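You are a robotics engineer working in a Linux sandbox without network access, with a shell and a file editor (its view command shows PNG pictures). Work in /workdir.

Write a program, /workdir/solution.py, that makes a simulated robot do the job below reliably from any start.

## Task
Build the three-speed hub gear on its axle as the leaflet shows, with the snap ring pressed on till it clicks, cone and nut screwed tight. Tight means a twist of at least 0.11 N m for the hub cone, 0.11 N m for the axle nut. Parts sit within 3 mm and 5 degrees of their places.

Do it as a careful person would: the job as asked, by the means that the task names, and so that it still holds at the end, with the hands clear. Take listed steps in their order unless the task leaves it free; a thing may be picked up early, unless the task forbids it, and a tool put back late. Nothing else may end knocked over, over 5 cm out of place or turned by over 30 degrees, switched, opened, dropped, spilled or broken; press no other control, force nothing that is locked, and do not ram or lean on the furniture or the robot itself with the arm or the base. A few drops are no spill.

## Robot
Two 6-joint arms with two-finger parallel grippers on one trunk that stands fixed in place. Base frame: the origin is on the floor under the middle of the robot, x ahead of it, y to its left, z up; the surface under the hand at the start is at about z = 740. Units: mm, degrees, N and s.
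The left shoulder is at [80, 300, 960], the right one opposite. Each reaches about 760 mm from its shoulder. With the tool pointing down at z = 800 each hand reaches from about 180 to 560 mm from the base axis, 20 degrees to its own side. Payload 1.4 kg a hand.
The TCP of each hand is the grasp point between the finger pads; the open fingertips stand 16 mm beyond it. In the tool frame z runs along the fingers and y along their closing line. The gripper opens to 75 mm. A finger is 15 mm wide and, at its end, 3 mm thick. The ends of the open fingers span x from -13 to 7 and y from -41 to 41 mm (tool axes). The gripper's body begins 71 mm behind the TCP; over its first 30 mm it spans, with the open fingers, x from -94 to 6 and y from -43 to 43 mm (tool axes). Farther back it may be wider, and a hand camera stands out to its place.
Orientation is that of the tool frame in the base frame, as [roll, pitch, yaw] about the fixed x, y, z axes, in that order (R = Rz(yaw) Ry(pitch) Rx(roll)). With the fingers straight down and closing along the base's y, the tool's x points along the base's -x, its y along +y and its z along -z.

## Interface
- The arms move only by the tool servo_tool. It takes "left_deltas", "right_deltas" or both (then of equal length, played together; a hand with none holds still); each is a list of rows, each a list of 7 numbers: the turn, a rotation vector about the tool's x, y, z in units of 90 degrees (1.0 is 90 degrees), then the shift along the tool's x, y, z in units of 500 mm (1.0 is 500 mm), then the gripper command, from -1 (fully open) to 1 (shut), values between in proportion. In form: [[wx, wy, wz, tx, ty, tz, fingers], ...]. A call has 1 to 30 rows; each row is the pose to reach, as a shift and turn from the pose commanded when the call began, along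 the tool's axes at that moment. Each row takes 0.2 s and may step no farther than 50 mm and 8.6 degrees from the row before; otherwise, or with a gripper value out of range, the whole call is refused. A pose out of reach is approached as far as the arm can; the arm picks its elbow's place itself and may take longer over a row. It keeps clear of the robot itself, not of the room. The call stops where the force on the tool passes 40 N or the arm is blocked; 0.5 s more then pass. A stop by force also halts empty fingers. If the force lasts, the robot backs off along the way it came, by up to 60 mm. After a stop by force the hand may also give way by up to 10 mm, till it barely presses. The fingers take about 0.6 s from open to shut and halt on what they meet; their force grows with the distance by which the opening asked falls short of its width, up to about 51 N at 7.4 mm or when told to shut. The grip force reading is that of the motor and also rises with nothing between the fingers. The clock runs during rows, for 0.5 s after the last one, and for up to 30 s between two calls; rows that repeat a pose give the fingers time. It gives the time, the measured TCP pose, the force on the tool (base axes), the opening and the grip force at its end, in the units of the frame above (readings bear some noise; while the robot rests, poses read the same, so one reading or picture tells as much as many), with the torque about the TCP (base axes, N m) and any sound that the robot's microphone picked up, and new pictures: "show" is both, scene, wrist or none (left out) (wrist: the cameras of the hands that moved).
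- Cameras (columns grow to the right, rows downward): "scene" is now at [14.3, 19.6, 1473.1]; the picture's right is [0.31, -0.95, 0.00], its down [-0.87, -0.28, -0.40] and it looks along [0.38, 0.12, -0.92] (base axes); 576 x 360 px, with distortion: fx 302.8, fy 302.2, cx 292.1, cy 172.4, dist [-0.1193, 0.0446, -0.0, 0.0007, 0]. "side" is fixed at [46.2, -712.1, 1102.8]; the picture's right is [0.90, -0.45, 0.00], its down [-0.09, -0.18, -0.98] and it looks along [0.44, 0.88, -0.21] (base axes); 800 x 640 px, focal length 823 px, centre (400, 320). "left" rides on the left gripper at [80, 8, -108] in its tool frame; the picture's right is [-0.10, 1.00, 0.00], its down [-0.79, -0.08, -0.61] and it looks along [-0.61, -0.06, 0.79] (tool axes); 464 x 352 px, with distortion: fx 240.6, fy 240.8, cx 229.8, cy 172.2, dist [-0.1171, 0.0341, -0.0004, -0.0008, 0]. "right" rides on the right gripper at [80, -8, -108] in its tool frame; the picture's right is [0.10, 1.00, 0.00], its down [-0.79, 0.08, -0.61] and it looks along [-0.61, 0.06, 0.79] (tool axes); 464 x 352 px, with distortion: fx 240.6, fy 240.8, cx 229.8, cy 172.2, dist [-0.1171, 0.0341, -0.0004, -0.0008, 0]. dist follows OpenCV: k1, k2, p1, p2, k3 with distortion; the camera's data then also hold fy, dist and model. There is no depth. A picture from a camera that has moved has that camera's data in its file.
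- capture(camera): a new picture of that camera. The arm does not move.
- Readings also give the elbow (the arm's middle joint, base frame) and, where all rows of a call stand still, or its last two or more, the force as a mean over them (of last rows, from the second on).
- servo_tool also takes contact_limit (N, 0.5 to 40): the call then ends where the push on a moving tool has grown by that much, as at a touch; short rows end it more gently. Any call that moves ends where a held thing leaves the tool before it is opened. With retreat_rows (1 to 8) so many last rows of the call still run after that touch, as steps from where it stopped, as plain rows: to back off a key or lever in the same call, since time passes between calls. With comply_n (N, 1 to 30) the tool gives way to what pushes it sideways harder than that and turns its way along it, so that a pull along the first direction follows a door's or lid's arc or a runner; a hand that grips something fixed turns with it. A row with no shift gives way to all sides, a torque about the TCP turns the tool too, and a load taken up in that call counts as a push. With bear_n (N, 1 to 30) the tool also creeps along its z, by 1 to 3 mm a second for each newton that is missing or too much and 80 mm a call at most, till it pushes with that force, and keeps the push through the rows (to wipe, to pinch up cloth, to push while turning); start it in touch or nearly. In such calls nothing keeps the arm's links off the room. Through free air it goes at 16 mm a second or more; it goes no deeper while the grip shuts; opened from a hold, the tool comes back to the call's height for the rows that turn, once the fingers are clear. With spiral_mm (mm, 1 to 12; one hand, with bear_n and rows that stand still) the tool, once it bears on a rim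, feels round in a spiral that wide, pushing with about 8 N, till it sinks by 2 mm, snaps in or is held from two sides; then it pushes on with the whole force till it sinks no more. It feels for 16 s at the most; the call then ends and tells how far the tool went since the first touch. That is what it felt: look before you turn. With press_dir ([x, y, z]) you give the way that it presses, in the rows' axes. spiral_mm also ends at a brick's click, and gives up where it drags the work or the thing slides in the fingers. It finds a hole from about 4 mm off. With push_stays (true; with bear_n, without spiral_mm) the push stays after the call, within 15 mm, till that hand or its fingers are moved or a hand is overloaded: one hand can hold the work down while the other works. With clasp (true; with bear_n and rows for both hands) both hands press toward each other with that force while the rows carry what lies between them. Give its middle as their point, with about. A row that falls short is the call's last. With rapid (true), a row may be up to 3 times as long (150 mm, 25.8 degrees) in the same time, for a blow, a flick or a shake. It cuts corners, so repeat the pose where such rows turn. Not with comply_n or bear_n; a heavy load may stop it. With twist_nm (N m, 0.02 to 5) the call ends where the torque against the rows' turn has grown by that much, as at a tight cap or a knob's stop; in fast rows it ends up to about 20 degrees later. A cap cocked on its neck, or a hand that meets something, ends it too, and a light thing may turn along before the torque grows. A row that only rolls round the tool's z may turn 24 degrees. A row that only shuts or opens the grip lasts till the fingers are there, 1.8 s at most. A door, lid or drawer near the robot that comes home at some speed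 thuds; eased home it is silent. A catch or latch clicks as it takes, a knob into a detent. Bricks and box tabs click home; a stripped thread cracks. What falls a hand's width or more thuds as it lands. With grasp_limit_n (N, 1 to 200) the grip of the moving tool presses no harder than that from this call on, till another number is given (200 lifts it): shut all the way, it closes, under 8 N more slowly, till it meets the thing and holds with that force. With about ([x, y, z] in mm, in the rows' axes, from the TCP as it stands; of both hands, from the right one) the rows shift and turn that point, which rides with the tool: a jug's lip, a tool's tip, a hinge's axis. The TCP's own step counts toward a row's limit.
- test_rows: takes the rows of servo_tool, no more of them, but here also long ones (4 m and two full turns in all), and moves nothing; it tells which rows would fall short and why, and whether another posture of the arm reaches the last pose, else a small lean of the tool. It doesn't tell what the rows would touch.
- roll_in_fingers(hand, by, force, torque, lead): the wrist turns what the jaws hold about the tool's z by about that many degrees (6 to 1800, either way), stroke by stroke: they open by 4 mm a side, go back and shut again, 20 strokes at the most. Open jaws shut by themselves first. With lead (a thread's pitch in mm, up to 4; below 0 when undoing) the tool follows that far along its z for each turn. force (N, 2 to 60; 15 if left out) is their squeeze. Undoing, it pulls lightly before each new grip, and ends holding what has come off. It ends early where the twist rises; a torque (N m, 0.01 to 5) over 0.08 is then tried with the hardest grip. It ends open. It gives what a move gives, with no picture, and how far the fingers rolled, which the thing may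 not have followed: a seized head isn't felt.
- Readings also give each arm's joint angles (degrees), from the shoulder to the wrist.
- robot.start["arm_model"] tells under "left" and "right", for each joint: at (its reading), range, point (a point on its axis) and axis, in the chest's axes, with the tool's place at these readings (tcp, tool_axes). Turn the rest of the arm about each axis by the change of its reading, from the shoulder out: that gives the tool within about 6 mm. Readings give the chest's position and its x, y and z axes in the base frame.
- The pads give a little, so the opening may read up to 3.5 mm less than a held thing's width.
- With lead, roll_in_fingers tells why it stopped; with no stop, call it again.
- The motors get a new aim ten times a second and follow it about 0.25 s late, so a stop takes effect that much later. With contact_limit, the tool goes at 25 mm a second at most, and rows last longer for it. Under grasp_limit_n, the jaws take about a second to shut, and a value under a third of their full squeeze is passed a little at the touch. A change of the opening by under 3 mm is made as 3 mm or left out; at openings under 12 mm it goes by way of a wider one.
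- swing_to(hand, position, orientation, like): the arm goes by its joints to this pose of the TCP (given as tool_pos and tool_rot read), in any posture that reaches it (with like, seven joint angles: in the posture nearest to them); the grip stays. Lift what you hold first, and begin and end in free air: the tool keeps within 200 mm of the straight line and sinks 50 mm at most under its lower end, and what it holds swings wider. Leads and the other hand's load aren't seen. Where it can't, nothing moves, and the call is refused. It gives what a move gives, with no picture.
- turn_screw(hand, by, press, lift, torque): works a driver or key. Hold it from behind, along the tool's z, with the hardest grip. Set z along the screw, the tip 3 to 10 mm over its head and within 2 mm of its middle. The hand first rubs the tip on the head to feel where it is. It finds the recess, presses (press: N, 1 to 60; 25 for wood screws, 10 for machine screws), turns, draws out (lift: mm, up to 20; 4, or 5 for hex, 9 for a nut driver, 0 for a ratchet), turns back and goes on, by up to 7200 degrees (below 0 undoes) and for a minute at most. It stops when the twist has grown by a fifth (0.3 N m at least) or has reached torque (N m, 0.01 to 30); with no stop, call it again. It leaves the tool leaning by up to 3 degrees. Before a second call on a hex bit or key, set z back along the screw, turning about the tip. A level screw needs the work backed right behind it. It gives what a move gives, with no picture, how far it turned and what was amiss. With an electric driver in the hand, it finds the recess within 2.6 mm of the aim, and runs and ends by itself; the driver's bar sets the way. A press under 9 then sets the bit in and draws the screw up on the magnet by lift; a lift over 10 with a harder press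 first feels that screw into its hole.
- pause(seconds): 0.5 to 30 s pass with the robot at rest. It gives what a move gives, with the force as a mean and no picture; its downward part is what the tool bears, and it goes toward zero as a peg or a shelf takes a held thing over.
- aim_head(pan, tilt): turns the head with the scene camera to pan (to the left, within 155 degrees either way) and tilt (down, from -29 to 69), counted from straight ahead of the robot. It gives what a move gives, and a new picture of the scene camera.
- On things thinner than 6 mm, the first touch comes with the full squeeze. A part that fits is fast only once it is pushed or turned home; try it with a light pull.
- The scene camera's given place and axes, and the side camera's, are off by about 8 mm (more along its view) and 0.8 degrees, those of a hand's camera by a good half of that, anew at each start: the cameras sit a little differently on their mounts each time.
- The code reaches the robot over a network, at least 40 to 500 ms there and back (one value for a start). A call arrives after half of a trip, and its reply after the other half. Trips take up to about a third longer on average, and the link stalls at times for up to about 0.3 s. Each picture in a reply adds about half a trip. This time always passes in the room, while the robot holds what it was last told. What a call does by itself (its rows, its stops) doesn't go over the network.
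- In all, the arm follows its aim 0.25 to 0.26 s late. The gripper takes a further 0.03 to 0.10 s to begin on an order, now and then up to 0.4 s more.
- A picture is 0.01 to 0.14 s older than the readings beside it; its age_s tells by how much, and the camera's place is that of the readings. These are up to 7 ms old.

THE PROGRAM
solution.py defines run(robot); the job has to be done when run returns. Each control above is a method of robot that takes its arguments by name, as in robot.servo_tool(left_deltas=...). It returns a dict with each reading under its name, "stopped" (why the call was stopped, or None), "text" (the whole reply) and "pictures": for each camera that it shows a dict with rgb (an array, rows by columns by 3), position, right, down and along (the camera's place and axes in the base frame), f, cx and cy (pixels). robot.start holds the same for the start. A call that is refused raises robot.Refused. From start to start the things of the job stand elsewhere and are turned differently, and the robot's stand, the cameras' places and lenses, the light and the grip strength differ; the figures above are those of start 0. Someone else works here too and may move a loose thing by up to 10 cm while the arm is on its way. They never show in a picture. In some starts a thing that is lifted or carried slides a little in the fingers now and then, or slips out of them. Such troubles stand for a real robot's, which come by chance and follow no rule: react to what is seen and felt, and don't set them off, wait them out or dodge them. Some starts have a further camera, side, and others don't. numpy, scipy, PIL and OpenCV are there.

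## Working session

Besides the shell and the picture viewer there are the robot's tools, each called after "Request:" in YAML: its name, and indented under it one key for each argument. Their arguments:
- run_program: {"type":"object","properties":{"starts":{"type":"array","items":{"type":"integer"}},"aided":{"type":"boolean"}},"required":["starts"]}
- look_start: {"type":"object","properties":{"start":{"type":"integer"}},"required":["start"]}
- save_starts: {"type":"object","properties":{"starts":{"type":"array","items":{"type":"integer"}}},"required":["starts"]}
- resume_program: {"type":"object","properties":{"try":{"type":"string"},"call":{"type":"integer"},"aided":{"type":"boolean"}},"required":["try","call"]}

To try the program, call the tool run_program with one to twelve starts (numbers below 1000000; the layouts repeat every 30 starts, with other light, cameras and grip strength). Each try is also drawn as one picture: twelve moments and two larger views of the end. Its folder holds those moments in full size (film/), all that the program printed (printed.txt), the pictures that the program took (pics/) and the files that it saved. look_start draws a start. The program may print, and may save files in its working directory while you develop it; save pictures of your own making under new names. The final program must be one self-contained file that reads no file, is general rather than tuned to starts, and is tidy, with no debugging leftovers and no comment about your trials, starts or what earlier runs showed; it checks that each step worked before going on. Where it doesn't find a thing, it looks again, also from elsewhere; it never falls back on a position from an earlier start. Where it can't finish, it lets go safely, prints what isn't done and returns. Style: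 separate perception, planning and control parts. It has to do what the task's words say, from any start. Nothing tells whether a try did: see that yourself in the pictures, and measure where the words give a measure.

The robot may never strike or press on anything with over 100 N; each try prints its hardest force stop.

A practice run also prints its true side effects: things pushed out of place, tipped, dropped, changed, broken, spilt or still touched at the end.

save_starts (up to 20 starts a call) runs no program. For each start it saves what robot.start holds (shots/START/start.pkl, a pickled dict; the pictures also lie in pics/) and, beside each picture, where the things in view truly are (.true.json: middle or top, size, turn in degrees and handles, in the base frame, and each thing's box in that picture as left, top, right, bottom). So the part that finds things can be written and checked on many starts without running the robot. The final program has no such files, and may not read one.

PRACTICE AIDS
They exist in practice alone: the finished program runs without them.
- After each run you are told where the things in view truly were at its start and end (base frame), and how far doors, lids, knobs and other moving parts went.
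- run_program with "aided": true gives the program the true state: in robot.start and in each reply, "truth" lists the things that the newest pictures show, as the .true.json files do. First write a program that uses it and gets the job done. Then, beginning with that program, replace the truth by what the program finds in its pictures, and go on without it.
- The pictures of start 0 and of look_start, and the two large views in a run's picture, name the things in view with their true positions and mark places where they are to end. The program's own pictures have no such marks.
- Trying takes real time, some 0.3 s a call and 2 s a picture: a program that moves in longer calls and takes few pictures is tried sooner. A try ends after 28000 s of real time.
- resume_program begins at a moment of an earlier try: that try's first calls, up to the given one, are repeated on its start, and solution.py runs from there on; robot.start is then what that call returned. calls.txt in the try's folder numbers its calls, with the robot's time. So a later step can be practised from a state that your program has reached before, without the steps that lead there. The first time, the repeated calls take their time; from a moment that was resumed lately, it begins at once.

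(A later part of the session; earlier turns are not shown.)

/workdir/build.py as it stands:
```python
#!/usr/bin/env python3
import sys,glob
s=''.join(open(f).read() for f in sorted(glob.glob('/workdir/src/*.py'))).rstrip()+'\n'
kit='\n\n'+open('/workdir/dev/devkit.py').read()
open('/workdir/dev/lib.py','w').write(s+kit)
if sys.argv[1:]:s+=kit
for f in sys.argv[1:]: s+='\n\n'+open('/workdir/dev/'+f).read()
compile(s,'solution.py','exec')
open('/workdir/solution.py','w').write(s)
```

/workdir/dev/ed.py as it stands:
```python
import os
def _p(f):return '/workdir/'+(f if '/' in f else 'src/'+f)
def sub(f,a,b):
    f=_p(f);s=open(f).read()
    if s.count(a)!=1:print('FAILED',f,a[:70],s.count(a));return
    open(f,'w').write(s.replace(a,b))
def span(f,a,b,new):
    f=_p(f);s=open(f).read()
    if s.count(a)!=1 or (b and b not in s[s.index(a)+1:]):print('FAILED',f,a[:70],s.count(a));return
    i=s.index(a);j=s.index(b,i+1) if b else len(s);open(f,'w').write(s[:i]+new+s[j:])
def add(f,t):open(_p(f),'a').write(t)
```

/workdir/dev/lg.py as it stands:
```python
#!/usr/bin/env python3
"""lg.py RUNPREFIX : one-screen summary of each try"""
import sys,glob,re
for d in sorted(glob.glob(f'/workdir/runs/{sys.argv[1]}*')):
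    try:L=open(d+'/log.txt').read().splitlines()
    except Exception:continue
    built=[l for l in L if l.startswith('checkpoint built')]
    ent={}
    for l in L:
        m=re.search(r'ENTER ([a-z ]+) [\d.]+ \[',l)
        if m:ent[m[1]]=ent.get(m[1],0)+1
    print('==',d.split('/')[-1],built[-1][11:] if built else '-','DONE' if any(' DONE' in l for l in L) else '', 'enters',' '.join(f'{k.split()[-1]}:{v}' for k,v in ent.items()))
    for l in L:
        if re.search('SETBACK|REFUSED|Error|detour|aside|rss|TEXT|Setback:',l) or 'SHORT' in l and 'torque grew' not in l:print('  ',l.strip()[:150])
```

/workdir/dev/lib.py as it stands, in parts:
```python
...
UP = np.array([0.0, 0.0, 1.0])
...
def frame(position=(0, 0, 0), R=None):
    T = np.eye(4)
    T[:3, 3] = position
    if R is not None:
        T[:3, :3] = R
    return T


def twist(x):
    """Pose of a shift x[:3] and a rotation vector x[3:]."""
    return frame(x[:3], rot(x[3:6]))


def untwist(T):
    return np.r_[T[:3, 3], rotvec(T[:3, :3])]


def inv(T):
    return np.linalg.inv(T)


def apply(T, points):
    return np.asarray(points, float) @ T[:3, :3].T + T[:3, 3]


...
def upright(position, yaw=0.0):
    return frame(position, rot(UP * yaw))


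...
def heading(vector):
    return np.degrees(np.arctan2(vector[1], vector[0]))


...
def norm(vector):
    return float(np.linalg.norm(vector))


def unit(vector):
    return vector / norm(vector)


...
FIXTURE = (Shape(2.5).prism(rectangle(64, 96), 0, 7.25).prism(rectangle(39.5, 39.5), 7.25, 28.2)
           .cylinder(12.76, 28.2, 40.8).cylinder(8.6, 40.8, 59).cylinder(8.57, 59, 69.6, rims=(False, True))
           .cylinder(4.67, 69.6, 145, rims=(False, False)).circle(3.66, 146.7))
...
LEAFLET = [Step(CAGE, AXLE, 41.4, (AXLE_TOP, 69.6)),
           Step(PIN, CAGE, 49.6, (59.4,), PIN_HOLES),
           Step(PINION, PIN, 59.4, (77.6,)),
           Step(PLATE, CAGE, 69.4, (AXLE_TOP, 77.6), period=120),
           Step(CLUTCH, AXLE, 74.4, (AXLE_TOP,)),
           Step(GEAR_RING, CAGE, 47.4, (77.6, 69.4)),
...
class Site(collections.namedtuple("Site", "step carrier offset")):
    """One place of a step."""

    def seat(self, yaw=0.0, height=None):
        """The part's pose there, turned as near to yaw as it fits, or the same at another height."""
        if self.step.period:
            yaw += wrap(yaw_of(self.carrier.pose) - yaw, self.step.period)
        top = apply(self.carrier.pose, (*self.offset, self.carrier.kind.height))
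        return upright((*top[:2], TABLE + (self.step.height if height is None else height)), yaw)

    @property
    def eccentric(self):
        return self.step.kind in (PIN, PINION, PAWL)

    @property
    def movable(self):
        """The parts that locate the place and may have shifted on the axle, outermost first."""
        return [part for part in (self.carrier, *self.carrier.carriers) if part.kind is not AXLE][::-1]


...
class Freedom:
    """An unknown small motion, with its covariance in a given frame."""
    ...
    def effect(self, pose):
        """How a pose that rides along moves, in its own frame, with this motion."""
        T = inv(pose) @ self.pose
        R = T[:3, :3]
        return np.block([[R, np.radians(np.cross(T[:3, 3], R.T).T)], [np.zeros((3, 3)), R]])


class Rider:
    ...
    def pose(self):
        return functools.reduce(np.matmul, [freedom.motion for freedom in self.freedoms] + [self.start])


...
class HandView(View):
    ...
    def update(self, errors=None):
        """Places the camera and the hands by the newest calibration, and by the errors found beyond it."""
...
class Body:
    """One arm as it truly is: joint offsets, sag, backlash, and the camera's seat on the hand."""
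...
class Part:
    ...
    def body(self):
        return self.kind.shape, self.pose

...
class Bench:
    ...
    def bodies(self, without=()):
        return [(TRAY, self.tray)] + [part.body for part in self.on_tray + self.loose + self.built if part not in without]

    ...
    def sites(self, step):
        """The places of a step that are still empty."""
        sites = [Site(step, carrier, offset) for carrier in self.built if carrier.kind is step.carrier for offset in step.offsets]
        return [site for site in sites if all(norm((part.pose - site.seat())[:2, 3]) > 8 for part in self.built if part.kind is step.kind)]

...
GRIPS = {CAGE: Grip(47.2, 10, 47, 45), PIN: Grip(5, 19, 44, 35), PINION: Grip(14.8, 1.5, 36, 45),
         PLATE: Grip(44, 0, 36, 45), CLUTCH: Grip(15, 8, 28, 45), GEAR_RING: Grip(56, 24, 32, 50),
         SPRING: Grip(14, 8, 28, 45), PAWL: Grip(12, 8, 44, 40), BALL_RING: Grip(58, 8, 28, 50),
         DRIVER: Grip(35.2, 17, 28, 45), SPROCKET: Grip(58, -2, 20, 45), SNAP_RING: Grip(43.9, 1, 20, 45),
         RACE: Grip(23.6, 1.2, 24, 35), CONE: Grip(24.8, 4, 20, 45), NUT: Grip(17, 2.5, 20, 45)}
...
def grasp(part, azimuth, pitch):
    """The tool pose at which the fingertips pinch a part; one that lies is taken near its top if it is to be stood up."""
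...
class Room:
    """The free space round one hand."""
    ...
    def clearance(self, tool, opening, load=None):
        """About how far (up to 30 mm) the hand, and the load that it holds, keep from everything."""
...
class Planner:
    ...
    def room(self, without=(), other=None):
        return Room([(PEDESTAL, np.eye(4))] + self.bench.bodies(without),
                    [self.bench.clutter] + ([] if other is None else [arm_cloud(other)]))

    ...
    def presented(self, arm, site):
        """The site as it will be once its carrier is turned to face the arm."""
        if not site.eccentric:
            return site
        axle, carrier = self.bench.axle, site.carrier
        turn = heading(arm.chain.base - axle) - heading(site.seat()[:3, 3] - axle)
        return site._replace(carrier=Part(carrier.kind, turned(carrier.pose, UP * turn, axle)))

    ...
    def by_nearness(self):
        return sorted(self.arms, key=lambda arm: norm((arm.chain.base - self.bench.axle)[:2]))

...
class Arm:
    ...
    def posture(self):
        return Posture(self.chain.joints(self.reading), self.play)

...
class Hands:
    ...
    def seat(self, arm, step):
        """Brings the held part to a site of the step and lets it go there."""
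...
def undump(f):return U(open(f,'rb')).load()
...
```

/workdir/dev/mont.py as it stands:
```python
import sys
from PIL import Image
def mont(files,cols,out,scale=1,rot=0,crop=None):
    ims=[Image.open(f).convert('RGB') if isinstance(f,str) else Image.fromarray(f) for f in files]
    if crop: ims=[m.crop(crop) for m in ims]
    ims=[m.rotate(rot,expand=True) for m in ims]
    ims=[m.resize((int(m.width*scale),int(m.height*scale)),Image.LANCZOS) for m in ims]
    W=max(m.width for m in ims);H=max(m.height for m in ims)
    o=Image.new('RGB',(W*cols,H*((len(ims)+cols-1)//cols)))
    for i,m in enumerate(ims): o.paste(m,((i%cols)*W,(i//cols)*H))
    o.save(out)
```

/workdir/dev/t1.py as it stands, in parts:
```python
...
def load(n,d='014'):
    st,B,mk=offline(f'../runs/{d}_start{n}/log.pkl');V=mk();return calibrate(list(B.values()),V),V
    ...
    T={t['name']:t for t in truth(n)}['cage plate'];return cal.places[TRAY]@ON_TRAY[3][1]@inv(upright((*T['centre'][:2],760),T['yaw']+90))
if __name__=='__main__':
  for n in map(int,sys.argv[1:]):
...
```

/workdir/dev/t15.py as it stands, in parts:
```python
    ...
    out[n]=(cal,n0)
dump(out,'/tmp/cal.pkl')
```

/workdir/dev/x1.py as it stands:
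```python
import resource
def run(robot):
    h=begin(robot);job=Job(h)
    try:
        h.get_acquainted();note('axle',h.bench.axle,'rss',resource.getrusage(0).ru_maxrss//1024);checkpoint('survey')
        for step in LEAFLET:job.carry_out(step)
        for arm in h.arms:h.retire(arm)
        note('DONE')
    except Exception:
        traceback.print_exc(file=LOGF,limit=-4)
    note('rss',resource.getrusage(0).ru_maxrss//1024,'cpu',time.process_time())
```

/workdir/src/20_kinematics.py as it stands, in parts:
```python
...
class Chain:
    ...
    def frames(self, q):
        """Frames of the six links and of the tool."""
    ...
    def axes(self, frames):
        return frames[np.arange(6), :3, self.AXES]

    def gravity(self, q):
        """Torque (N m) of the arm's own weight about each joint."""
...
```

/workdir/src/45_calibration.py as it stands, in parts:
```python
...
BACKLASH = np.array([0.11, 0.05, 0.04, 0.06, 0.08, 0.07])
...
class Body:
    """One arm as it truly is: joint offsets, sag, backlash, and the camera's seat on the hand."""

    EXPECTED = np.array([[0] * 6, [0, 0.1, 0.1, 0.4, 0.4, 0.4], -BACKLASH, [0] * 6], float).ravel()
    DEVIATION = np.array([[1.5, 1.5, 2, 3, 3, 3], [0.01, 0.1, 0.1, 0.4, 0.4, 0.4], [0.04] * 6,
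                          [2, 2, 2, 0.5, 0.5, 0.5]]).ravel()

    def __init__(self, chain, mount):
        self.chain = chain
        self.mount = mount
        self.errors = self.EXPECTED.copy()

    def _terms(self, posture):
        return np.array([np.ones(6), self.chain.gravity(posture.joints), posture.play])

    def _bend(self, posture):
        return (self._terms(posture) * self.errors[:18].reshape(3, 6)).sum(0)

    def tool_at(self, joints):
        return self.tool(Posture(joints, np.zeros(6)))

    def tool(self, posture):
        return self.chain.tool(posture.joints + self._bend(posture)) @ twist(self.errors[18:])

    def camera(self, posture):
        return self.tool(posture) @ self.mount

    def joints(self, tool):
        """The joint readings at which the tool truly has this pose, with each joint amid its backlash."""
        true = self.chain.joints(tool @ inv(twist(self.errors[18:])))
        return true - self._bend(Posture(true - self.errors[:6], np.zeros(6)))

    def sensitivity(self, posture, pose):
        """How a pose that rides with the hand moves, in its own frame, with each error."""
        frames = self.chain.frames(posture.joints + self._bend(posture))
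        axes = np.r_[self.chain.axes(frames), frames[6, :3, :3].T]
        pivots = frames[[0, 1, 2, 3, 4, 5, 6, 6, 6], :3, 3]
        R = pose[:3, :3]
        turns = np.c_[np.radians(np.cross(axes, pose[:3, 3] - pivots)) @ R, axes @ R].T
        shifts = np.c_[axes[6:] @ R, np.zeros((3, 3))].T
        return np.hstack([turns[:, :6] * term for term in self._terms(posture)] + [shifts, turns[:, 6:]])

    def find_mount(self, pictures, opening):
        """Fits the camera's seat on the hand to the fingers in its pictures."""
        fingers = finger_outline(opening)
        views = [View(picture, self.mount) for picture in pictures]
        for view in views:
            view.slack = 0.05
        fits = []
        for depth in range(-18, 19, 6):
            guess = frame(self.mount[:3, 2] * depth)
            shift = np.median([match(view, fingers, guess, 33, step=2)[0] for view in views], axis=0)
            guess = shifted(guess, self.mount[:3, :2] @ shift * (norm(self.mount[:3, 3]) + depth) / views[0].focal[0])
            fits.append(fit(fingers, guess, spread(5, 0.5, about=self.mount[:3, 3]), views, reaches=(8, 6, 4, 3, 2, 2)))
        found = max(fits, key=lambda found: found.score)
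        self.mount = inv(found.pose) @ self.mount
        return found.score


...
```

```bash
cd /workdir/dev; cat ../src/20_kinematics.py; cat > t17.py <<'E'
from dv import *
out=undump('/tmp/cal.pkl')
def solve(cal,n0,extra,use=None):
    S=cal.sightings;G=np.array([np.linalg.norm([t.posture.joints-s.posture.joints for t in S if t.body is s.body],axis=1).__lt__(6).sum() for s in S])**-.5
    # params per arm: off6 grav6 back6 tool6 scale6 base6 len(3x3)
    dev=np.r_[Body.DEVIATION,np.full(6,extra.get('scale',1e-6)),np.full(3,extra.get('bt',1e-6)),np.full(3,extra.get('br',1e-6)),np.full(9,extra.get('len',1e-6)),np.full(6,extra.get('sq',1e-6)),np.full(6,extra.get('tw',1e-6))]
    k=len(dev);x0=np.r_[Body.EXPECTED,np.zeros(k-24)];names=list(cal.places);pl=dict(cal.places)
    X=[np.r_[b.errors,np.zeros(k-24)] for b in cal.bodies];mid=[np.mean([s.posture.joints for s in S if s.body is b],0) for b in cal.bodies]
    def model(s,i):
        b=s.body;x=X[i];q=s.posture.joints;u=(q-mid[i])/57.3
        terms=np.array([np.ones(6),b.chain.gravity(q),s.posture.play]);qq=q+(terms*x[:18].reshape(3,6)).sum(0)+x[24:30]*u+x[45:51]*u*u
        F=b.chain.frames(qq);pose=F[6]@twist(x[18:24])@b.mount@s.seen
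        ax=np.r_[b.chain.axes(F),F[6,:3,:3].T];piv=F[[0,1,2,3,4,5,6,6,6],:3,3];R=pose[:3,:3]
        def T(ax,piv):return np.c_[np.radians(np.cross(ax,pose[:3,3]-piv))@R,ax@R].T
        def Sh(ax):return np.c_[ax@R,np.zeros((len(ax),3))].T
        t=T(ax,piv)
        L=np.concatenate([F[j,:3,:3].T for j in(1,2,3)])
        tw=np.hstack([T(np.array([unit(np.cross(ax[j],ax[j+1]+1e-3*np.array([.3,.5,.7]))) for j in(0,3,4)]),piv[[1,4,5]]),T(np.array([unit(piv[2]-piv[1]),unit(piv[3]-piv[2]),np.cross(ax[2],unit(piv[3]-piv[2]))]),piv[[1,2,3]])])
        J=np.hstack([t[:,:6]*a for a in terms]+[Sh(ax[6:]),t[:,6:],t[:,:6]*u,Sh(np.eye(3)),T(np.eye(3),piv[0]),Sh(L),t[:,:6]*u*u,tw])
        lin=np.r_[np.arange(30,45),np.arange(51,57)]
        return pose@twist(J[:,lin]@x[lin]),J
    for it in range(4):
        pr=np.r_[dev,dev,np.full(6,100.)]**-2;N=np.diag(pr);pull=-pr*np.r_[X[0]-x0,X[1]-x0,np.zeros(6)];M=[]
        for s,g in zip(S,G):
            i=cal.bodies.index(s.body);pose,Ji=model(s,i);J=np.zeros((6,len(pr)));J[:,i*k:i*k+k]=Ji;J[[0,1,5],2*k+3*names.index(s.landmark)+np.arange(3)]=-1
            m=s.weight@untwist(inv(pl[s.landmark])@pose);J=s.weight@J;w=g*g/(1+(norm(m)/5)**2);N+=w*J.T@J;pull-=w*J.T@m;M.append(norm(m))
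        st=np.linalg.solve(N,pull);X[0]+=st[:k];X[1]+=st[k:2*k]
        for nm,(x,y,yaw) in zip(names,st[2*k:].reshape(-1,3)):pl[nm]=pl[nm]@upright((x,y,0),yaw)
    M=np.array(M);cost=(G*G*25*np.log(1+M*M/25)).sum()+sum((((x-x0)/dev)**2).sum() for x in X)
    return cost+np.linalg.slogdet(N/np.sqrt(np.outer(pr,pr)))[1],np.sqrt((M[:n0]**2).mean()),np.sqrt((M[n0:]**2).mean()),X
if __name__=='__main__':
  for ex in {},dict(scale=1),dict(bt=3),dict(br=.5),dict(len=2),dict(sq=1),dict(tw=.5):
    print(ex,*[np.round(solve(cal,n0,ex)[:3],1) for cal,n0 in out.values()])
E
python t17.py
```

```text
# ---------------------------------------------------------------------------
# Kinematics
# ---------------------------------------------------------------------------

class Chain:
    """Nominal kinematics of one arm. Joints: swivel, shoulder, elbow, wrist pitch, yaw and roll."""

    AXES = (2, 1, 1, 1, 0, 2)
    MASSES = np.array([0.0, 1.47, 0.98, 0.47, 0.40, 0.70])

    def __init__(self, model, chest):
        real = [i for i, axis in enumerate(model["axis"]) if norm(axis) > 0.5]
        points = np.array(model["point"])[real] + chest
        axes = np.array(model["axis"])[real]
        tool = frame(np.array(model["tcp"]) + chest, rot(rotvec(np.array(model["tool_axes"]).T)))
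        wrist = points[5] + axes[5] * np.dot(points[4] - points[5], axes[5])
        self.base = np.r_[points[0, :2], points[1, 2]]
        self.links = np.zeros((6, 3))
        self.links[0] = self.base
        self.links[1, 0] = norm(points[1] - self.base)
        self.links[2:5, 2] = [norm(points[2] - points[1]), norm(points[3] - points[2]), norm(wrist - points[3])]
        self.tip = -apply(inv(tool), wrist)
        self.centres = np.r_[self.links[1:] / 2, [UP * 0.45 * self.tip[2]]]
        at = self.joints(tool)
        signs = np.sign([np.dot(T[:3, k], a) for T, k, a in zip(self.frames(at), self.AXES, axes)])
        travel = np.array(model["range"])[real] - np.array(model["at"])[real, None]
        self.limits = np.sort(at[:, None] + signs[:, None] * travel, axis=1)
        self.limits[2, 0] = 0.0

    def frames(self, q):
        """Frames of the six links and of the tool."""
        T, out = np.eye(4), []
        for link, axis, angle in zip(self.links, self.AXES, np.radians(q)):
            i, j = (axis + 1) % 3, (axis + 2) % 3
            step = frame(link)
            step[i, i] = step[j, j] = math.cos(angle)
            step[j, i] = math.sin(angle)
            step[i, j] = -step[j, i]
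            T = T @ step
            out.append(T)
        return np.array(out + [T @ frame(self.tip)])

    def tool(self, q):
        return self.frames(q)[6]

    def joints(self, T):
        """Joint angles for a tool pose; out of reach the elbow comes out straight."""
        wrist = T[:3, 3] - T[:3, :3] @ self.tip - self.base
        swivel = math.atan2(wrist[1], wrist[0])
        cos, sin = math.cos(swivel), math.sin(swivel)
        ahead, aside = cos * T[0] + sin * T[1], cos * T[1] - sin * T[0]
        lean = math.atan2(ahead[2], T[2, 2]) % (2 * math.pi)
        upper, fore, hand = self.links[2:5, 2]
        out = math.hypot(wrist[0], wrist[1]) - self.links[1, 0] - hand * math.sin(lean)
        up = wrist[2] - hand * math.cos(lean)
        elbow = math.acos(min(1, max(-1, (out ** 2 + up ** 2 - upper ** 2 - fore ** 2) / (2 * upper * fore))))
        shoulder = math.atan2(out, up) - math.atan2(fore * math.sin(elbow), upper + fore * math.cos(elbow))
        yaw = -math.asin(min(1, max(-1, aside[2])))
        return np.degrees([swivel, shoulder, elbow, lean - shoulder - elbow, yaw, math.atan2(aside[0], aside[1])])

    def margin(self, q):
        """Degrees between the joints and their nearest limit."""
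        return min((q - self.limits[:, 0]).min(), (self.limits[:, 1] - q).min())

    def axes(self, frames):
        return frames[np.arange(6), :3, self.AXES]

    def gravity(self, q):
        """Torque (N m) of the arm's own weight about each joint."""
        frames = self.frames(q)
        centres = np.einsum("nij,nj->ni", frames[:6, :3, :3], self.centres) + frames[:6, :3, 3]
        mass = np.cumsum(self.MASSES[::-1])[::-1]
        moment = np.cumsum((centres * self.MASSES[:, None])[::-1], axis=0)[::-1] - mass[:, None] * frames[:6, :3, 3]
        axes = self.axes(frames)
        return 9.81e-3 * (moment[:, 0] * axes[:, 1] - moment[:, 1] * axes[:, 0])

    def torques(self, q, force, moment=(0, 0, 0)):
        """Joint torques (N m) with which the TCP exerts a force and a moment."""
        frames = self.frames(q)
        levers = (frames[6, :3, 3] - frames[:6, :3, 3]) / 1000
        return (self.axes(frames) * (np.cross(levers, force) + moment)).sum(1)


{} [542.2   3.7   4.1] [528.1   3.3   3. ] [774.5   4.4   3.6] [653.    3.3   3.1]
{'scale': 1} [528.4   3.3   3.3] [502.5   2.7   2.7] [734.9   3.7   3.4] [623.4   2.8   2.6]
{'bt': 3} [508.7   3.3   3.6] [494.3   2.8   2.9] [739.1   3.9   3.6] [626.6   2.9   3.1]
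{'br': 0.5} [440.4   2.7   2.6] [442.1   2.5   2.6] [566.8   2.8   2.6] [520.7   2.4   2.5]
{'len': 2} [528.8   3.6   3.1] [520.9   3.    3. ] [755.2   4.3   3.3] [639.    3.2   2.8]
{'sq': 1} [532.8   3.4   3.4] [532.   3.   3.] [767.9   4.1   3.3] [659.5   3.    3.3]
{'tw': 0.5} [517.6   3.5   2.9] [523.9   3.2   2.7] [703.8   3.9   3.1] [604.7   2.9   2.7]
```

```bash
cd /workdir/dev; cat > t18.py <<'E'
from t17 import *
for cal,n0 in out.values():
    X=solve(cal,n0,dict(br=.7))[3]
    for x in X:print(x[33:36],x[:6],x[7:12],x[18:24])
for ex in {},dict(scale=1),dict(bt=2),dict(len=2),dict(sq=1),dict(tw=.3):
    print(ex,*[np.round(solve(cal,n0,dict(br=.7,**ex))[:3],1) for cal,n0 in out.values()])
E
python t18.py; python - <<'E'
import pickle
for n in (0,1,2,5):
    s=pickle.load(open(f'/workdir/shots/{n}/start.pkl','rb'));print(s['chest position'],s['chest axes'])
print(s['arm_model']['left'])
E
```

```text
[ 0.63 -0.9   0.18] [ 0.82  0.95 -0.56  3.76  2.54 -1.66] [0.03 0.1  0.7  0.96 0.4 ] [ 1.53  0.02  0.96  0.25 -0.16 -0.05]
[-0.02 -0.62 -0.14] [-0.63 -0.   -0.21  3.77 -1.16 -0.96] [0.07 0.06 0.71 0.7  0.4 ] [ 0.87  0.37  0.49 -0.02 -0.15 -0.04]
[ 0.55 -0.45  0.15] [ 0.7  -1.    0.64 -1.49  0.42 -0.15] [0.06 0.01 0.56 0.73 0.4 ] [ 1.3   1.16 -1.09  0.38 -0.17 -0.06]
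[-0.19 -0.63 -0.03] [-0.13  0.64 -0.65 -2.19 -1.87  0.35] [0.02 0.02 0.35 0.98 0.4 ] [ 0.85 -0.22 -2.23  0.07 -0.27  0.02]
[ 0.75 -0.52  0.19] [ 0.89 -0.41  0.03  1.57  0.86 -0.8 ] [0.06 0.05 0.56 0.6  0.4 ] [ 0.87 -0.05 -0.11  0.35 -0.15 -0.02]
[-0.27 -0.84  0.12] [ 0.55  0.54 -0.82 -0.05 -0.22  0.29] [0.03 0.13 0.4  0.7  0.4 ] [ 1.45 -0.45 -1.96 -0.2  -0.19  0.03]
[ 0.46 -0.27  0.19] [ 0.86  0.16 -0.52  1.35 -0.43 -0.88] [ 0.04 -0.02  0.54  0.99  0.4 ] [ 1.   -0.98 -0.56  0.15 -0.3   0.02]
[-0.22 -0.68  0.18] [ 0.84  0.21 -0.87 -1.44 -0.73 -3.37] [0.03 0.13 0.5  0.79 0.4 ] [ 0.23 -0.74 -0.8   0.06 -0.11 -0.06]
{} [440.    2.7   2.6] [442.9   2.5   2.6] [566.4   2.8   2.6] [521.8   2.4   2.5]
{'scale': 1} [441.    2.4   2. ] [449.8   2.2   2.4] [577.    2.6   2.4] [526.8   2.1   2.2]
{'bt': 2} [427.1   2.5   2.2] [435.8   2.3   2.6] [567.7   2.7   2.6] [520.2   2.3   2.4]
{'len': 2} [420.    2.4   1.8] [447.    2.3   2.6] [564.8   2.7   2.5] [519.7   2.3   2.3]
{'sq': 1} [433.9   2.2   2.1] [465.    2.2   2.7] [581.3   2.7   2.4] [536.    2.2   2.4]
{'tw': 0.3} [432.8   2.5   2.2] [451.7   2.4   2.4] [577.1   2.7   2.5] [528.7   2.2   2.4]
[0.1, -0.2, 960.0] [[1.0, 0.0, 0.0], [0.0, 1.0, 0.0], [0.0, 0.0, 1.0]]
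[0.1, -0.0, 960.0] [[1.0, 0.0, 0.0], [0.0, 1.0, 0.0], [0.0, 0.0, 1.0]]
[-0.1, -0.1, 960.0] [[1.0, 0.0, 0.0], [0.0, 1.0, 0.0], [0.0, 0.0, 1.0]]
[-0.0, -0.2, 960.1] [[1.0, 0.0, 0.0], [0.0, 1.0, 0.0], [0.0, 0.0, 1.0]]
{'at': [0.07, 26.98, 0.0, 92.82, 59.81, 90.42, -0.54], 'range': [[-148.0, 173.0], [-88.0, 118.0], [0.0, 0.0], [2.0, 175.0], [-88.0, 88.0], [2.0, 178.0], [-118.0, 118.0]], 'point': [[60.0, 300.0, -40.9], [80.0, 300.0, 0.0], [80.0, 300.0, 0.0], [199.8, 299.8, 235.3], [442.2, 299.5, 165.6], [482.2, 299.5, 91.9], [442.9, 299.8, 56.3]], 'axis': [[0.0, 0.0, -1.0], [0.0011, 1.0, 0.0], [0.0, 0.0, 0.0], [0.0011, 1.0, 0.0], [0.0011, 1.0, 0.0], [1.0, -0.0011, 0.0069], [-0.0069, -0.0073, 1.0]], 'slides': [False, False, False, False, False, False, False], 'tcp': [399.8, 301.2, -75.0], 'tool_axes': [[-0.9999, 0.0105, -0.0068], [0.0105, 0.9999, 0.0074], [0.0069, 0.0073, -1.0]]}
```

```bash
cd /workdir; cat > /tmp/e.py <<'E'
from ed import *
f='45_calibration.py'
sub(f,'''    """One arm as it truly is: joint offsets, sag, backlash, and the camera's seat on the hand."""

    EXPECTED = np.array([[0] * 6, [0, 0.1, 0.1, 0.4, 0.4, 0.4], -BACKLASH, [0] * 6], float).ravel()
    DEVIATION = np.array([[1.5, 1.5, 2, 3, 3, 3], [0.01, 0.1, 0.1, 0.4, 0.4, 0.4], [0.04] * 6,
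                          [2, 2, 2, 0.5, 0.5, 0.5]]).ravel()
''','''    """One arm as it truly is: joint offsets, sag, backlash, the seats of its hand and its foot, and the camera's seat."""

    EXPECTED = np.array([[0] * 6, [0, 0.05, 0.07, 0.5, 0.75, 0.4], -BACKLASH, [1, 0, -0.5, 0, -0.15, 0],
                         [0, 0, 0, 0.2, -0.55, 0]], float).ravel()
    DEVIATION = np.array([[1.5, 1.5, 2, 3, 3, 3], [0.01, 0.05, 0.07, 0.3, 0.3, 0.4], [0.04] * 6,
                          [1.5, 1.5, 1.5, 0.3, 0.3, 0.3], [1.5, 1.5, 1.5, 0.7, 0.5, 0.1]]).ravel()
''')
sub(f,'''    def tool_at(self, joints):''','''    @property
    def foot(self):
        return frame(self.chain.base) @ twist(self.errors[24:]) @ frame(-self.chain.base)

    def tool_at(self, joints):''')
sub(f,"return self.chain.tool(posture.joints + self._bend(posture)) @ twist(self.errors[18:])","return self.foot @ self.chain.tool(posture.joints + self._bend(posture)) @ twist(self.errors[18:24])")
sub(f,"self.chain.joints(tool @ inv(twist(self.errors[18:])))","self.chain.joints(inv(self.foot) @ tool @ inv(twist(self.errors[18:24])))")
span(f,"        frames = self.chain.frames(posture.joints + self._bend(posture))\n        axes = np.r_","    def find_mount","""        frames = self.foot @ self.chain.frames(posture.joints + self._bend(posture))
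        axes, R = self.chain.axes(frames), pose[:3, :3]
        turns = np.c_[np.radians(np.cross(axes, pose[:3, 3] - frames[:6, :3, 3])) @ R, axes @ R].T
        seats = [Freedom(origin, None).effect(pose) for origin in (frames[6], frame(self.chain.base))]
        return np.hstack([turns * term for term in self._terms(posture)] + seats)

""")
E
cd dev; PYTHONPATH=. python /tmp/e.py; cd ..; ./build.py x1.py; cd dev; cat > t16.py <<'E'
from dv import *
out=undump('/tmp/cal.pkl')
def res(cal,S):
    R=[]
    for s in S:
        cam=s.body.camera(s.posture);P=cal.places[s.landmark];e=untwist(inv(P)@cam@s.seen)
        d=apply(cam@s.seen,UP*70)-apply(P,UP*70);l=unit(apply(P,UP*70)-cam[:3,3])
        R.append([norm(d-l*(d@l)),abs(d@l),norm(e[3:]),norm(s.weight@e)])
    return np.sqrt((np.array(R)**2).mean(0))
for n,(cal,n0) in out.items():
    for b in cal.bodies:b.errors=np.r_[b.errors,np.zeros(6)]
    S=cal.sightings;cal.sightings=S[:n0];cal.solve(6);print(n,len(S)-n0,'before sweep',res(cal,S[:n0]),'gauges',res(cal,S[n0:]));p=cal.places[FIXTURE][:2,3].copy()
    cal.sightings=S[:n0]+S[n0::len(S)//12];cal.solve(5);print('      few sweep',res(cal,S[:n0]),'gauges',res(cal,S[n0:]),cal.places[FIXTURE][:2,3]-p)
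    cal.sightings=S;cal.solve(5);print('      after sweep',res(cal,S[:n0]),'gauges',res(cal,S[n0:]),cal.places[FIXTURE][:2,3]-p)
    for b in cal.bodies:e=b.errors;print('     ',e[7:12],e[18:24],e[24:])
E
python t16.py
```

```text
1 26 before sweep [0.83 2.2  0.62 1.87] gauges [ 2.86  4.    0.45 10.73]
      few sweep [0.88 2.19 0.62 2.3 ] gauges [1.48 1.01 0.3  3.79] [-0.75  0.56]
      after sweep [0.92 2.2  0.63 2.56] gauges [0.68 0.82 0.26 1.91] [-0.7   1.51]
      [0.03 0.11 0.78 1.17 0.4 ] [ 0.69 -0.73  0.74  0.12 -0.1   0.01] [-0.03  1.63 -2.93  0.4  -1.05  0.  ]
      [0.07 0.08 0.66 0.84 0.4 ] [ 0.32  0.48 -0.02  0.12 -0.14 -0.03] [-0.   -1.41 -3.72  0.09 -0.78 -0.  ]
2 142 before sweep [0.7  1.83 0.6  1.82] gauges [2.31 1.1  0.4  6.37]
      few sweep [0.76 1.81 0.65 1.99] gauges [0.95 0.58 0.33 2.79] [-0.24  0.66]
      after sweep [1.   1.81 0.66 2.64] gauges [0.71 0.53 0.29 2.17] [-0.35  3.14]
      [0.05 0.02 0.69 1.26 0.4 ] [ 1.28  0.55 -0.21  0.21 -0.16 -0.02] [-0.21  2.73  1.09  0.25 -0.57  0.  ]
      [0.02 0.02 0.42 1.31 0.4 ] [ 0.55 -0.   -2.25  0.27 -0.16  0.01] [ 0.68 -1.92 -1.2  -0.03 -0.76  0.  ]
5 81 before sweep [0.85 1.85 0.84 2.18] gauges [1.5  1.3  0.46 4.53]
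      few sweep [0.93 1.93 0.82 2.35] gauges [1.15 0.77 0.39 3.42] [-0.46  0.3 ]
      after sweep [1.09 2.25 0.85 2.84] gauges [0.79 0.54 0.36 2.51] [-1.39 -0.1 ]
      [0.05 0.03 0.68 1.1  0.4 ] [ 0.36 -0.34  0.61  0.18 -0.18  0.  ] [-0.01  0.6  -0.01  0.66 -0.55  0.  ]
      [0.03 0.09 0.38 0.94 0.4 ] [ 1.33  0.06 -2.01 -0.12 -0.27  0.  ] [-0.2  -0.6  -0.13 -0.25 -0.85  0.  ]
6 98 before sweep [0.74 1.53 0.57 1.76] gauges [1.51 1.02 0.37 4.52]
      few sweep [0.84 1.53 0.56 1.87] gauges [1.23 0.7  0.31 3.45] [-0.87  0.67]
      after sweep [1.03 1.72 0.56 2.35] gauges [0.71 0.51 0.26 2.16] [-0.17 -0.21]
      [ 0.07 -0.05  0.48  1.48  0.4 ] [-0.49 -0.14 -2.12  0.18 -0.31 -0.  ] [ 0.39 -0.86 -3.99  0.47 -0.37  0.  ]
      [0.03 0.11 0.53 1.01 0.4 ] [ 0.49 -0.39 -0.16  0.09 -0.16 -0.02] [-0.06  0.67  2.84 -0.25 -0.57  0.  ]
```

```bash
cd /workdir
grep -v "lined\|stock\|closing" runs/056_start2/log.txt | cut -c1-185 | sed -n '/built2/,/setback551/p' | head -64
```

```text
checkpoint built2 call 198 t 162
   c198 way pinion pin right 44.0 5.5 -1.5
   c198 turn right 56.9 -11.7 78.3 1
   c207 gripped 46.7 47.2
   c208 turned [ 0.9 -1.  -1.4  0.3  0.4  0.1] 78.0
[17 c219] locate pinion pin 0.72 [ -37.2 -126.3   10.4] tilt [ 0.  -0.2] yaw -7.9 [0.72]
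[18 c224] locate pinion pin 0.78 [ -34.8 -125.9    9. ] tilt [ 0.1 -0.4] yaw -7.9 [0.78]
[19 c227] locate pinion pin 0.78 [ -34.1 -125.3    9.2] tilt [ 0.1 -0.5] yaw -7.8 [0.78]
   c228 gripped 3.5 5
[20 c239] gauge pinion pin 0.56 [-23.1  -8.5 154.3] tilt [0.2 0.6] yaw -7.9 | [0.67 0.65 0.56] 0.97 [21.6 -0.2 27.4] [-0.1  0.5 41.  77.8]
   c239 hold [21.6 -0.2 27.4] [17.9  0.  31.1]
checkpoint over3 call 239 t 190
[21 c245] gauge pinion pin 0.77 [-17.5  -7.7  61.7] tilt [-0.3  0.2] yaw -7.5 | [0.62 0.62 0.77] 0.92 [21.7 -0.1 27.3] [ 0.1  0.3 41.3 77.7]
   c252 ENTER pinion pin 59.4 [-3.5 -1.7 -1.1] [-14.9, -7.8, 20.7]
[22 c256] gauge pinion pin 0.71 [-18.   -7.5  61.6] tilt [0.7 1.1] yaw -7.6 | [0.62 0.64 0.71] 0.94 [21.7 -0.2 27.1] [ 0.1  0.6 41.2 78.5]
   c263 ENTER pinion pin 59.4 [-3.2 -0.4 -0.7] [-13.4, -8.0, 16.8]
[23 c267] gauge pinion pin 0.76 [-18.7  -5.5  63.8] tilt [0.3 0.4] yaw -7.5 | [0.63 0.65 0.76] 0.85 [21.6 -0.2 27. ] [ 0.1  0.6 41.3 77.7]
   c274 ENTER pinion pin 59.4 [-3.5 -0.1 -1.3] [-14.9, -7.5, 22.0]
[24 c277] gauge pinion pin 0.75 [-18.9  -4.5  59.6] tilt [0.4 0.3] yaw -7.2 | [0.63 0.65 0.75] 0.88 [21.7 -0.2 26.8] [ 0.   0.5 41.6 77.8]
[25 c281] gauge pinion pin 0.75 [-19.5  -4.7  62.1] tilt [1.5 0.7] yaw -6.9 | [0.63 0.65 0.75] 0.85 [22.  -0.3 26.8] [ 0.3  0.7 41.3 77.6]
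   c288 ENTER pinion pin 59.4 [-3.6 -1.7 -1.8] [-18.1, -11.3, 20.9]
[26 c291] gauge pinion pin 0.77 [-17.6  -7.6  59.8] tilt [0.4 1. ] yaw -7.2 | [0.62 0.65 0.77] 0.92 [22.  -0.2 26.2] [ 0.1  0.5 41.6 77.6]
[27 c295] gauge pinion pin 0.77 [-18.1  -7.8  61.6] tilt [1.2 1. ] yaw -7.5 | [0.61 0.64 0.77] 0.93 [22.2 -0.2 26.5] [ 0.4  0.5 41.3 77.8]
   c302 ENTER pinion pin 59.4 [-4.  -1.5 -1.9] [-19.1, -11.4, 26.1]
[28 c305] gauge pinion pin 0.71 [-17.6  -7.8  58.5] tilt [0.5 1.1] yaw -7.9 | [0.62 0.67 0.71] 0.94 [23.1 -0.2 26.8] [ 0.2  0.5 41.7 77.6]
[29 c309] gauge pinion pin 0.78 [-18.1  -7.5  62.5] tilt [1.1 0.6] yaw -8.2 | [0.61 0.63 0.78] 0.91 [23.6 -0.2 27.1] [ 0.5  0.5 41.2 78.2]
   c316 ENTER pinion pin 59.4 [-3.4  1.3 -2.3] [-9.3, -4.3, 12.1]
[30 c319] gauge pinion pin 0.77 [-19.9  -1.8  58.2] tilt [0.6 0.3] yaw -7.9 | [0.66 0.63 0.77] 0.88 [23.6 -0.3 27.1] [ 0.5  0.7 41.2 77.6]
[31 c323] gauge pinion pin 0.62 [-16.6   4.6  67.3] tilt [-0.8 -1.2] yaw -7.1 | [0.63 0.63 0.62] 0.79 [22.1 -0.3 26.1] [ 0.5  0.6 40.9 77.7]
   c330 ENTER pinion pin 59.4 [ 0.4  5.1 -1.4] [-16.5, -0.5, 14.8]
[32 c333] gauge pinion pin 0.72 [-18.1   2.1  59.7] tilt [ 0.8 -1. ] yaw -6.2 | [0.62 0.64 0.72] 0.85 [22.4 -0.3 25.8] [ 0.3  0.5 41.5 77.8]
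[33 c337] gauge pinion pin 0.71 [-18.2   2.   63.3] tilt [ 0.5 -1.7] yaw -5.8 | [0.59 0.62 0.71] 0.83 [22.2 -0.3 26. ] [ 0.5  0.6 41.1 77.6]
  SHORT 344 stopped stopped in row 5 (right hand): the force on the tool passed its limit at 40 N (the readings are from after the stop); the commanded pose is now the measured one
   c344 SETBACK the right arm stopped: stopped in row 5 (right hand): the force on the tool passed its limit at 40 N (the readings are from after the stop); the commanded pose is now th
checkpoint setback344 call 344 t 267
checkpoint recovered345 call 345 t 268
[34 c355] gauge pinion pin 0.72 [-17.1  -5.1 156. ] tilt [1.2 0.8] yaw -24.1 | [0.64 0.71 0.72] 0.94 [22.8 -0.2 26.1] [ 0.4  0.6 41.  78.1]
   c355 hold [22.8 -0.2 26.1] [18.5  0.  30.5]
checkpoint over3 call 355 t 275
[35 c361] gauge pinion pin 0.81 [-18.2  -8.7  63.3] tilt [1.1 1.1] yaw -23.6 | [0.63 0.69 0.81] 0.86 [23.  -0.3 25.5] [ 0.5  0.5 41.2 77.8]
   c368 ENTER pinion pin 59.4 [-2.3 -1.6 -1.2] [-15.7, -4.6, 19.5]
[36 c372] gauge pinion pin 0.7 [-18.   -6.4  63.2] tilt [0.1 0.5] yaw -23.5 | [0.61 0.7  0.7 ] 0.9 [22.9 -0.3 25.4] [ 0.6  0.5 41.2 78. ]
   c379 ENTER pinion pin 59.4 [-2.3 -2.1 -1.1] [-19.5, -5.6, 21.6]
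[37 c383] gauge pinion pin 0.67 [-18.6  -5.4  61.9] tilt [0.8 0.8] yaw -23.7 | [0.63 0.69 0.67] 0.87 [23.2 -0.3 25.1] [ 0.6  0.6 41.3 77.7]
   c390 ENTER pinion pin 59.4 [-3.1 -2.8 -1.3] [-20.6, -5.5, 20.1]
[38 c393] gauge pinion pin 0.74 [-18.4  -6.7  60. ] tilt [0.7 0.9] yaw -23.9 | [0.61 0.69 0.74] 0.91 [23.2 -0.2 24.6] [ 0.6  0.5 41.5 77. ]
[39 c397] gauge pinion pin 0.7 [-18.6  -7.   62.3] tilt [2.  0.5] yaw -24.3 | [0.62 0.7  0.7 ] 0.84 [23.6 -0.1 25. ] [ 0.6  0.4 41.2 77.8]
   c404 ENTER pinion pin 59.4 [-2.7 -2.2 -1.8] [-19.5, -4.3, 19.5]
[40 c407] gauge pinion pin 0.63 [-15.7  -6.1  59.1] tilt [-0.3  0.4] yaw -23.9 | [0.62 0.67 0.63] 0.92 [22.5  0.  26.5] [ 0.6  0.5 41.3 77.3]
[41 c411] gauge pinion pin 0.65 [-15.2  -6.1  60.7] tilt [-0.  -0.1] yaw -23.6 | [0.62 0.68 0.65] 0.89 [22.1  0.1 27.6] [ 0.7  0.4 41.2 77.8]
   c414 ENTER pinion pin 59.4 [-0.3  1.9 -2. ] [-11.5, -4.0, 10.5]
[42 c417] gauge pinion pin 0.64 [-15.3  -2.2  58.2] tilt [-0.3 -0.3] yaw -23.6 | [0.63 0.67 0.64] 0.82 [22.5 -0.  28.2] [ 0.5  0.4 41.2 77.8]
[43 c421] gauge pinion pin 0.58 [-14.9  -1.9  64.9] tilt [-0.7 -1. ] yaw -23.7 | [0.64 0.67 0.58] 0.86 [22.2 -0.  28.3] [ 0.6  0.4 41.1 77.6]
   c428 ENTER pinion pin 59.4 [-0.4  1.4 -2.2] [-6.8, 0.1, 4.8]
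[44 c431] gauge pinion pin 0.64 [-15.   -2.1  58.4] tilt [-0.1 -0.5] yaw -23.8 | [0.64 0.64 0.64] 0.84 [22.3 -0.  28.3] [ 0.6  0.5 41.2 77.7]
[45 c435] gauge pinion pin 0.64 [-15.2  -2.6  64.4] tilt [ 0.4 -0.7] yaw -24.1 | [0.63 0.66 0.64] 0.88 [22.2  0.  28.5] [ 0.6  0.5 41.1 77. ]
   c442 ENTER pinion pin 59.4 [ 0.4  2.4 -1.8] [-5.6, -0.8, 6.9]
[46 c445] gauge pinion pin 0.65 [-15.   -2.1  58.3] tilt [ 0.3 -0.4] yaw -24.1 | [0.62 0.63 0.65] 0.88 [22.5 -0.  28.2] [ 0.5  0.4 41.2 77.3]
[47 c449] gauge pinion pin 0.63 [-15.3  -5.2  63.7] tilt [0.7 0.1] yaw -23.8 | [0.63 0.67 0.63] 0.85 [22.4  0.1 27.8] [ 0.6  0.5 41.1 77.5]
   c454 ENTER pinion pin 59.4 [-0.  -0.6 -1.9] [-8.1, -2.4, 8.8]
[48 c457] gauge pinion pin 0.62 [-14.7  -4.3  58.1] tilt [-0.3 -0. ] yaw -23.8 | [0.62 0.68 0.62] 0.86 [22.8  0.1 28.2] [ 0.5  0.5 41.2 77.5]
[49 c461] gauge pinion pin 0.68 [-15.   -6.1  63.7] tilt [0.4 0. ] yaw -24.0 | [0.61 0.68 0.68] 0.86 [22.3  0.1 27.3] [ 0.6  0.4 41.1 77.5]
   c468 ENTER pinion pin 59.4 [ 0.5  1.4 -1.7] [-10.2, -2.1, 11.0]
[50 c471] gauge pinion pin 0.66 [-14.3  -2.2  58.4] tilt [-0.2 -0.2] yaw -23.8 | [0.63 0.63 0.66] 0.92 [22.6  0.1 28. ] [ 0.5  0.4 41.2 77.2]
```

```bash
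cd /workdir/dev; grep -v "lined\|stock\|closing" ../runs/056_start2/log.txt | cut -c1-150 | sed -n '/built4/,/setback709/p' | tail -8;  grep -v "lined\|stock\|closing" ../runs/056_start6/log.txt | cut -c1-175 | sed -n '/over2/,/setback510/p' | head -14; grep "stock hub cone" ../runs/056_start6/log.txt | head -2
cat >> devkit.py <<'E'
def _old(s,d):
    s.__dict__.update(d)
    if len(s.errors)==24:s.errors=np.r_[s.errors,np.zeros(6)]
Body.__setstate__=_old
E
cd ..; ./build.py x1.py; cd dev; cat > t19.py <<'E'
from dv import *
c,h=undump('../runs/056_start5/cp_built15.pkl');b=h.bench;B=list(b.built);pl=h.planner;arm=pl.by_nearness()[0];ah=heading(b.axle-arm.chain.base)
for step in LEAFLET[:11]:
    b.built=list(itertools.takewhile(lambda p:p.kind is not step.kind,B));site=pl.presented(arm,b.sites(step)[0]);room=Room([B[0].body]);o=[]
    for p in range(20,55,4):
        part=Part(step.kind,site.seat(ah+90));o.append(room.clearance(grasp(part,ah,p),GRIPS[step.kind].width))
    print(f'{step.kind.name:16}',GRIPS[step.kind].pitch,np.round(o,1))
E
python t19.py
```

```text
checkpoint built4 call 707 t 598
   c707 way planet pinion left 36.0 2.6 1.7
   c709 SETBACK the left arm has no clear way
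checkpoint setback709 call 709 t 602
checkpoint over2 call 173 t 157
[13 c179] gauge pinion pin 0.75 [-14.9   8.5  62.8] tilt [ 0.6 -0.1] yaw 16.0 | [0.64 0.73 0.75] 0.76 [18.3 -0.1 32.7] [ 0.6  0.1 41.3 32.7]
   c181 ENTER pinion pin 59.4 [ 0.1  0.6 -1.5] [-2.6, 1.2, 2.1]
[14 c184] gauge pinion pin 0.82 [-13.6   7.9  56.9] tilt [-0.2  0.3] yaw 16.2 | [0.64 0.74 0.82] 0.75 [18.  -0.1 32.3] [ 0.6  0.1 41.4 32.5]
   c186 SEAT pinion pin [ 0.2 -0.1 -0.1] [-0.5, 1.0, 2.1]
[15 c192] gauge pinion pin 0.75 [-13.7   7.5  49.4] tilt [0.2 0. ] yaw 16.1 | [0.63 0.75 0.75] 0.78  [ 0.6  0.1 41.1 32.5]
checkpoint built2 call 193 t 170
   c193 way pinion pin left 44.0 -2.1 1.3
   c193 turn left 103.0 -75.3 14.7 2
   c200 gripped 46.8 47.2
   c201 turned [ 0.9  0.3 -0.6  0.2  0.3  0.8] 83.4
   c205 gripped 46.6 47.2
   c206 turned [ 1.7 -0.  -0.9  0.2  0.1  0.6] 134.5
[16 c217] locate pinion pin 0.88 [ -58.2 -142.3    9.3] tilt [0.1 0.1] yaw -2.9 [0.88]
   c82 stock hub cone 0.5 [556.3   8.6 746.8] False 0.0
   c1523 stock hub cone 0.4 [556.3   8.3 746.8] False 0.0
planet cage      47 [-19.  -17.  -14.4 -11.4  -8.   -4.2  -0.    4.4   9.2]
pinion pin       44 [-1.1 -1.1 -0.9 -0.3  0.3  2.1  5.1  5.6  6. ]
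planet pinion    36 [-4.8 -2.   1.3  1.5  1.6  1.9  2.4  2.9  3.3]
cage plate       36 [-2.2 -0.7  1.3  3.7  6.4  9.4 12.5 12.4 12.6]
sliding clutch   28 [2.9 2.9 2.9 2.9 2.9 2.9 2.9 2.9 2.9]
gear ring        32 [-0.3  1.1  3.1  5.4  8.1 11.  14.2 17.6 18.4]
clutch spring    28 [2.5 2.5 2.5 2.5 2.4 2.4 2.4 2.4 2.4]
pawl             44 [1.9 2.  2.2 2.4 3.  4.1 5.  5.6 6.1]
ball ring        28 [16.9 17.8 19.1 19.2 19.2 19.2 19.2 19.3 19.3]
sprocket driver  28 [12.4 12.3 12.3 12.4 12.4 12.4 12.5 12.5 12.5]
sprocket         20 [23.4 23.4 23.3 23.4 23.3 23.3 23.3 23.4 23.6]
```

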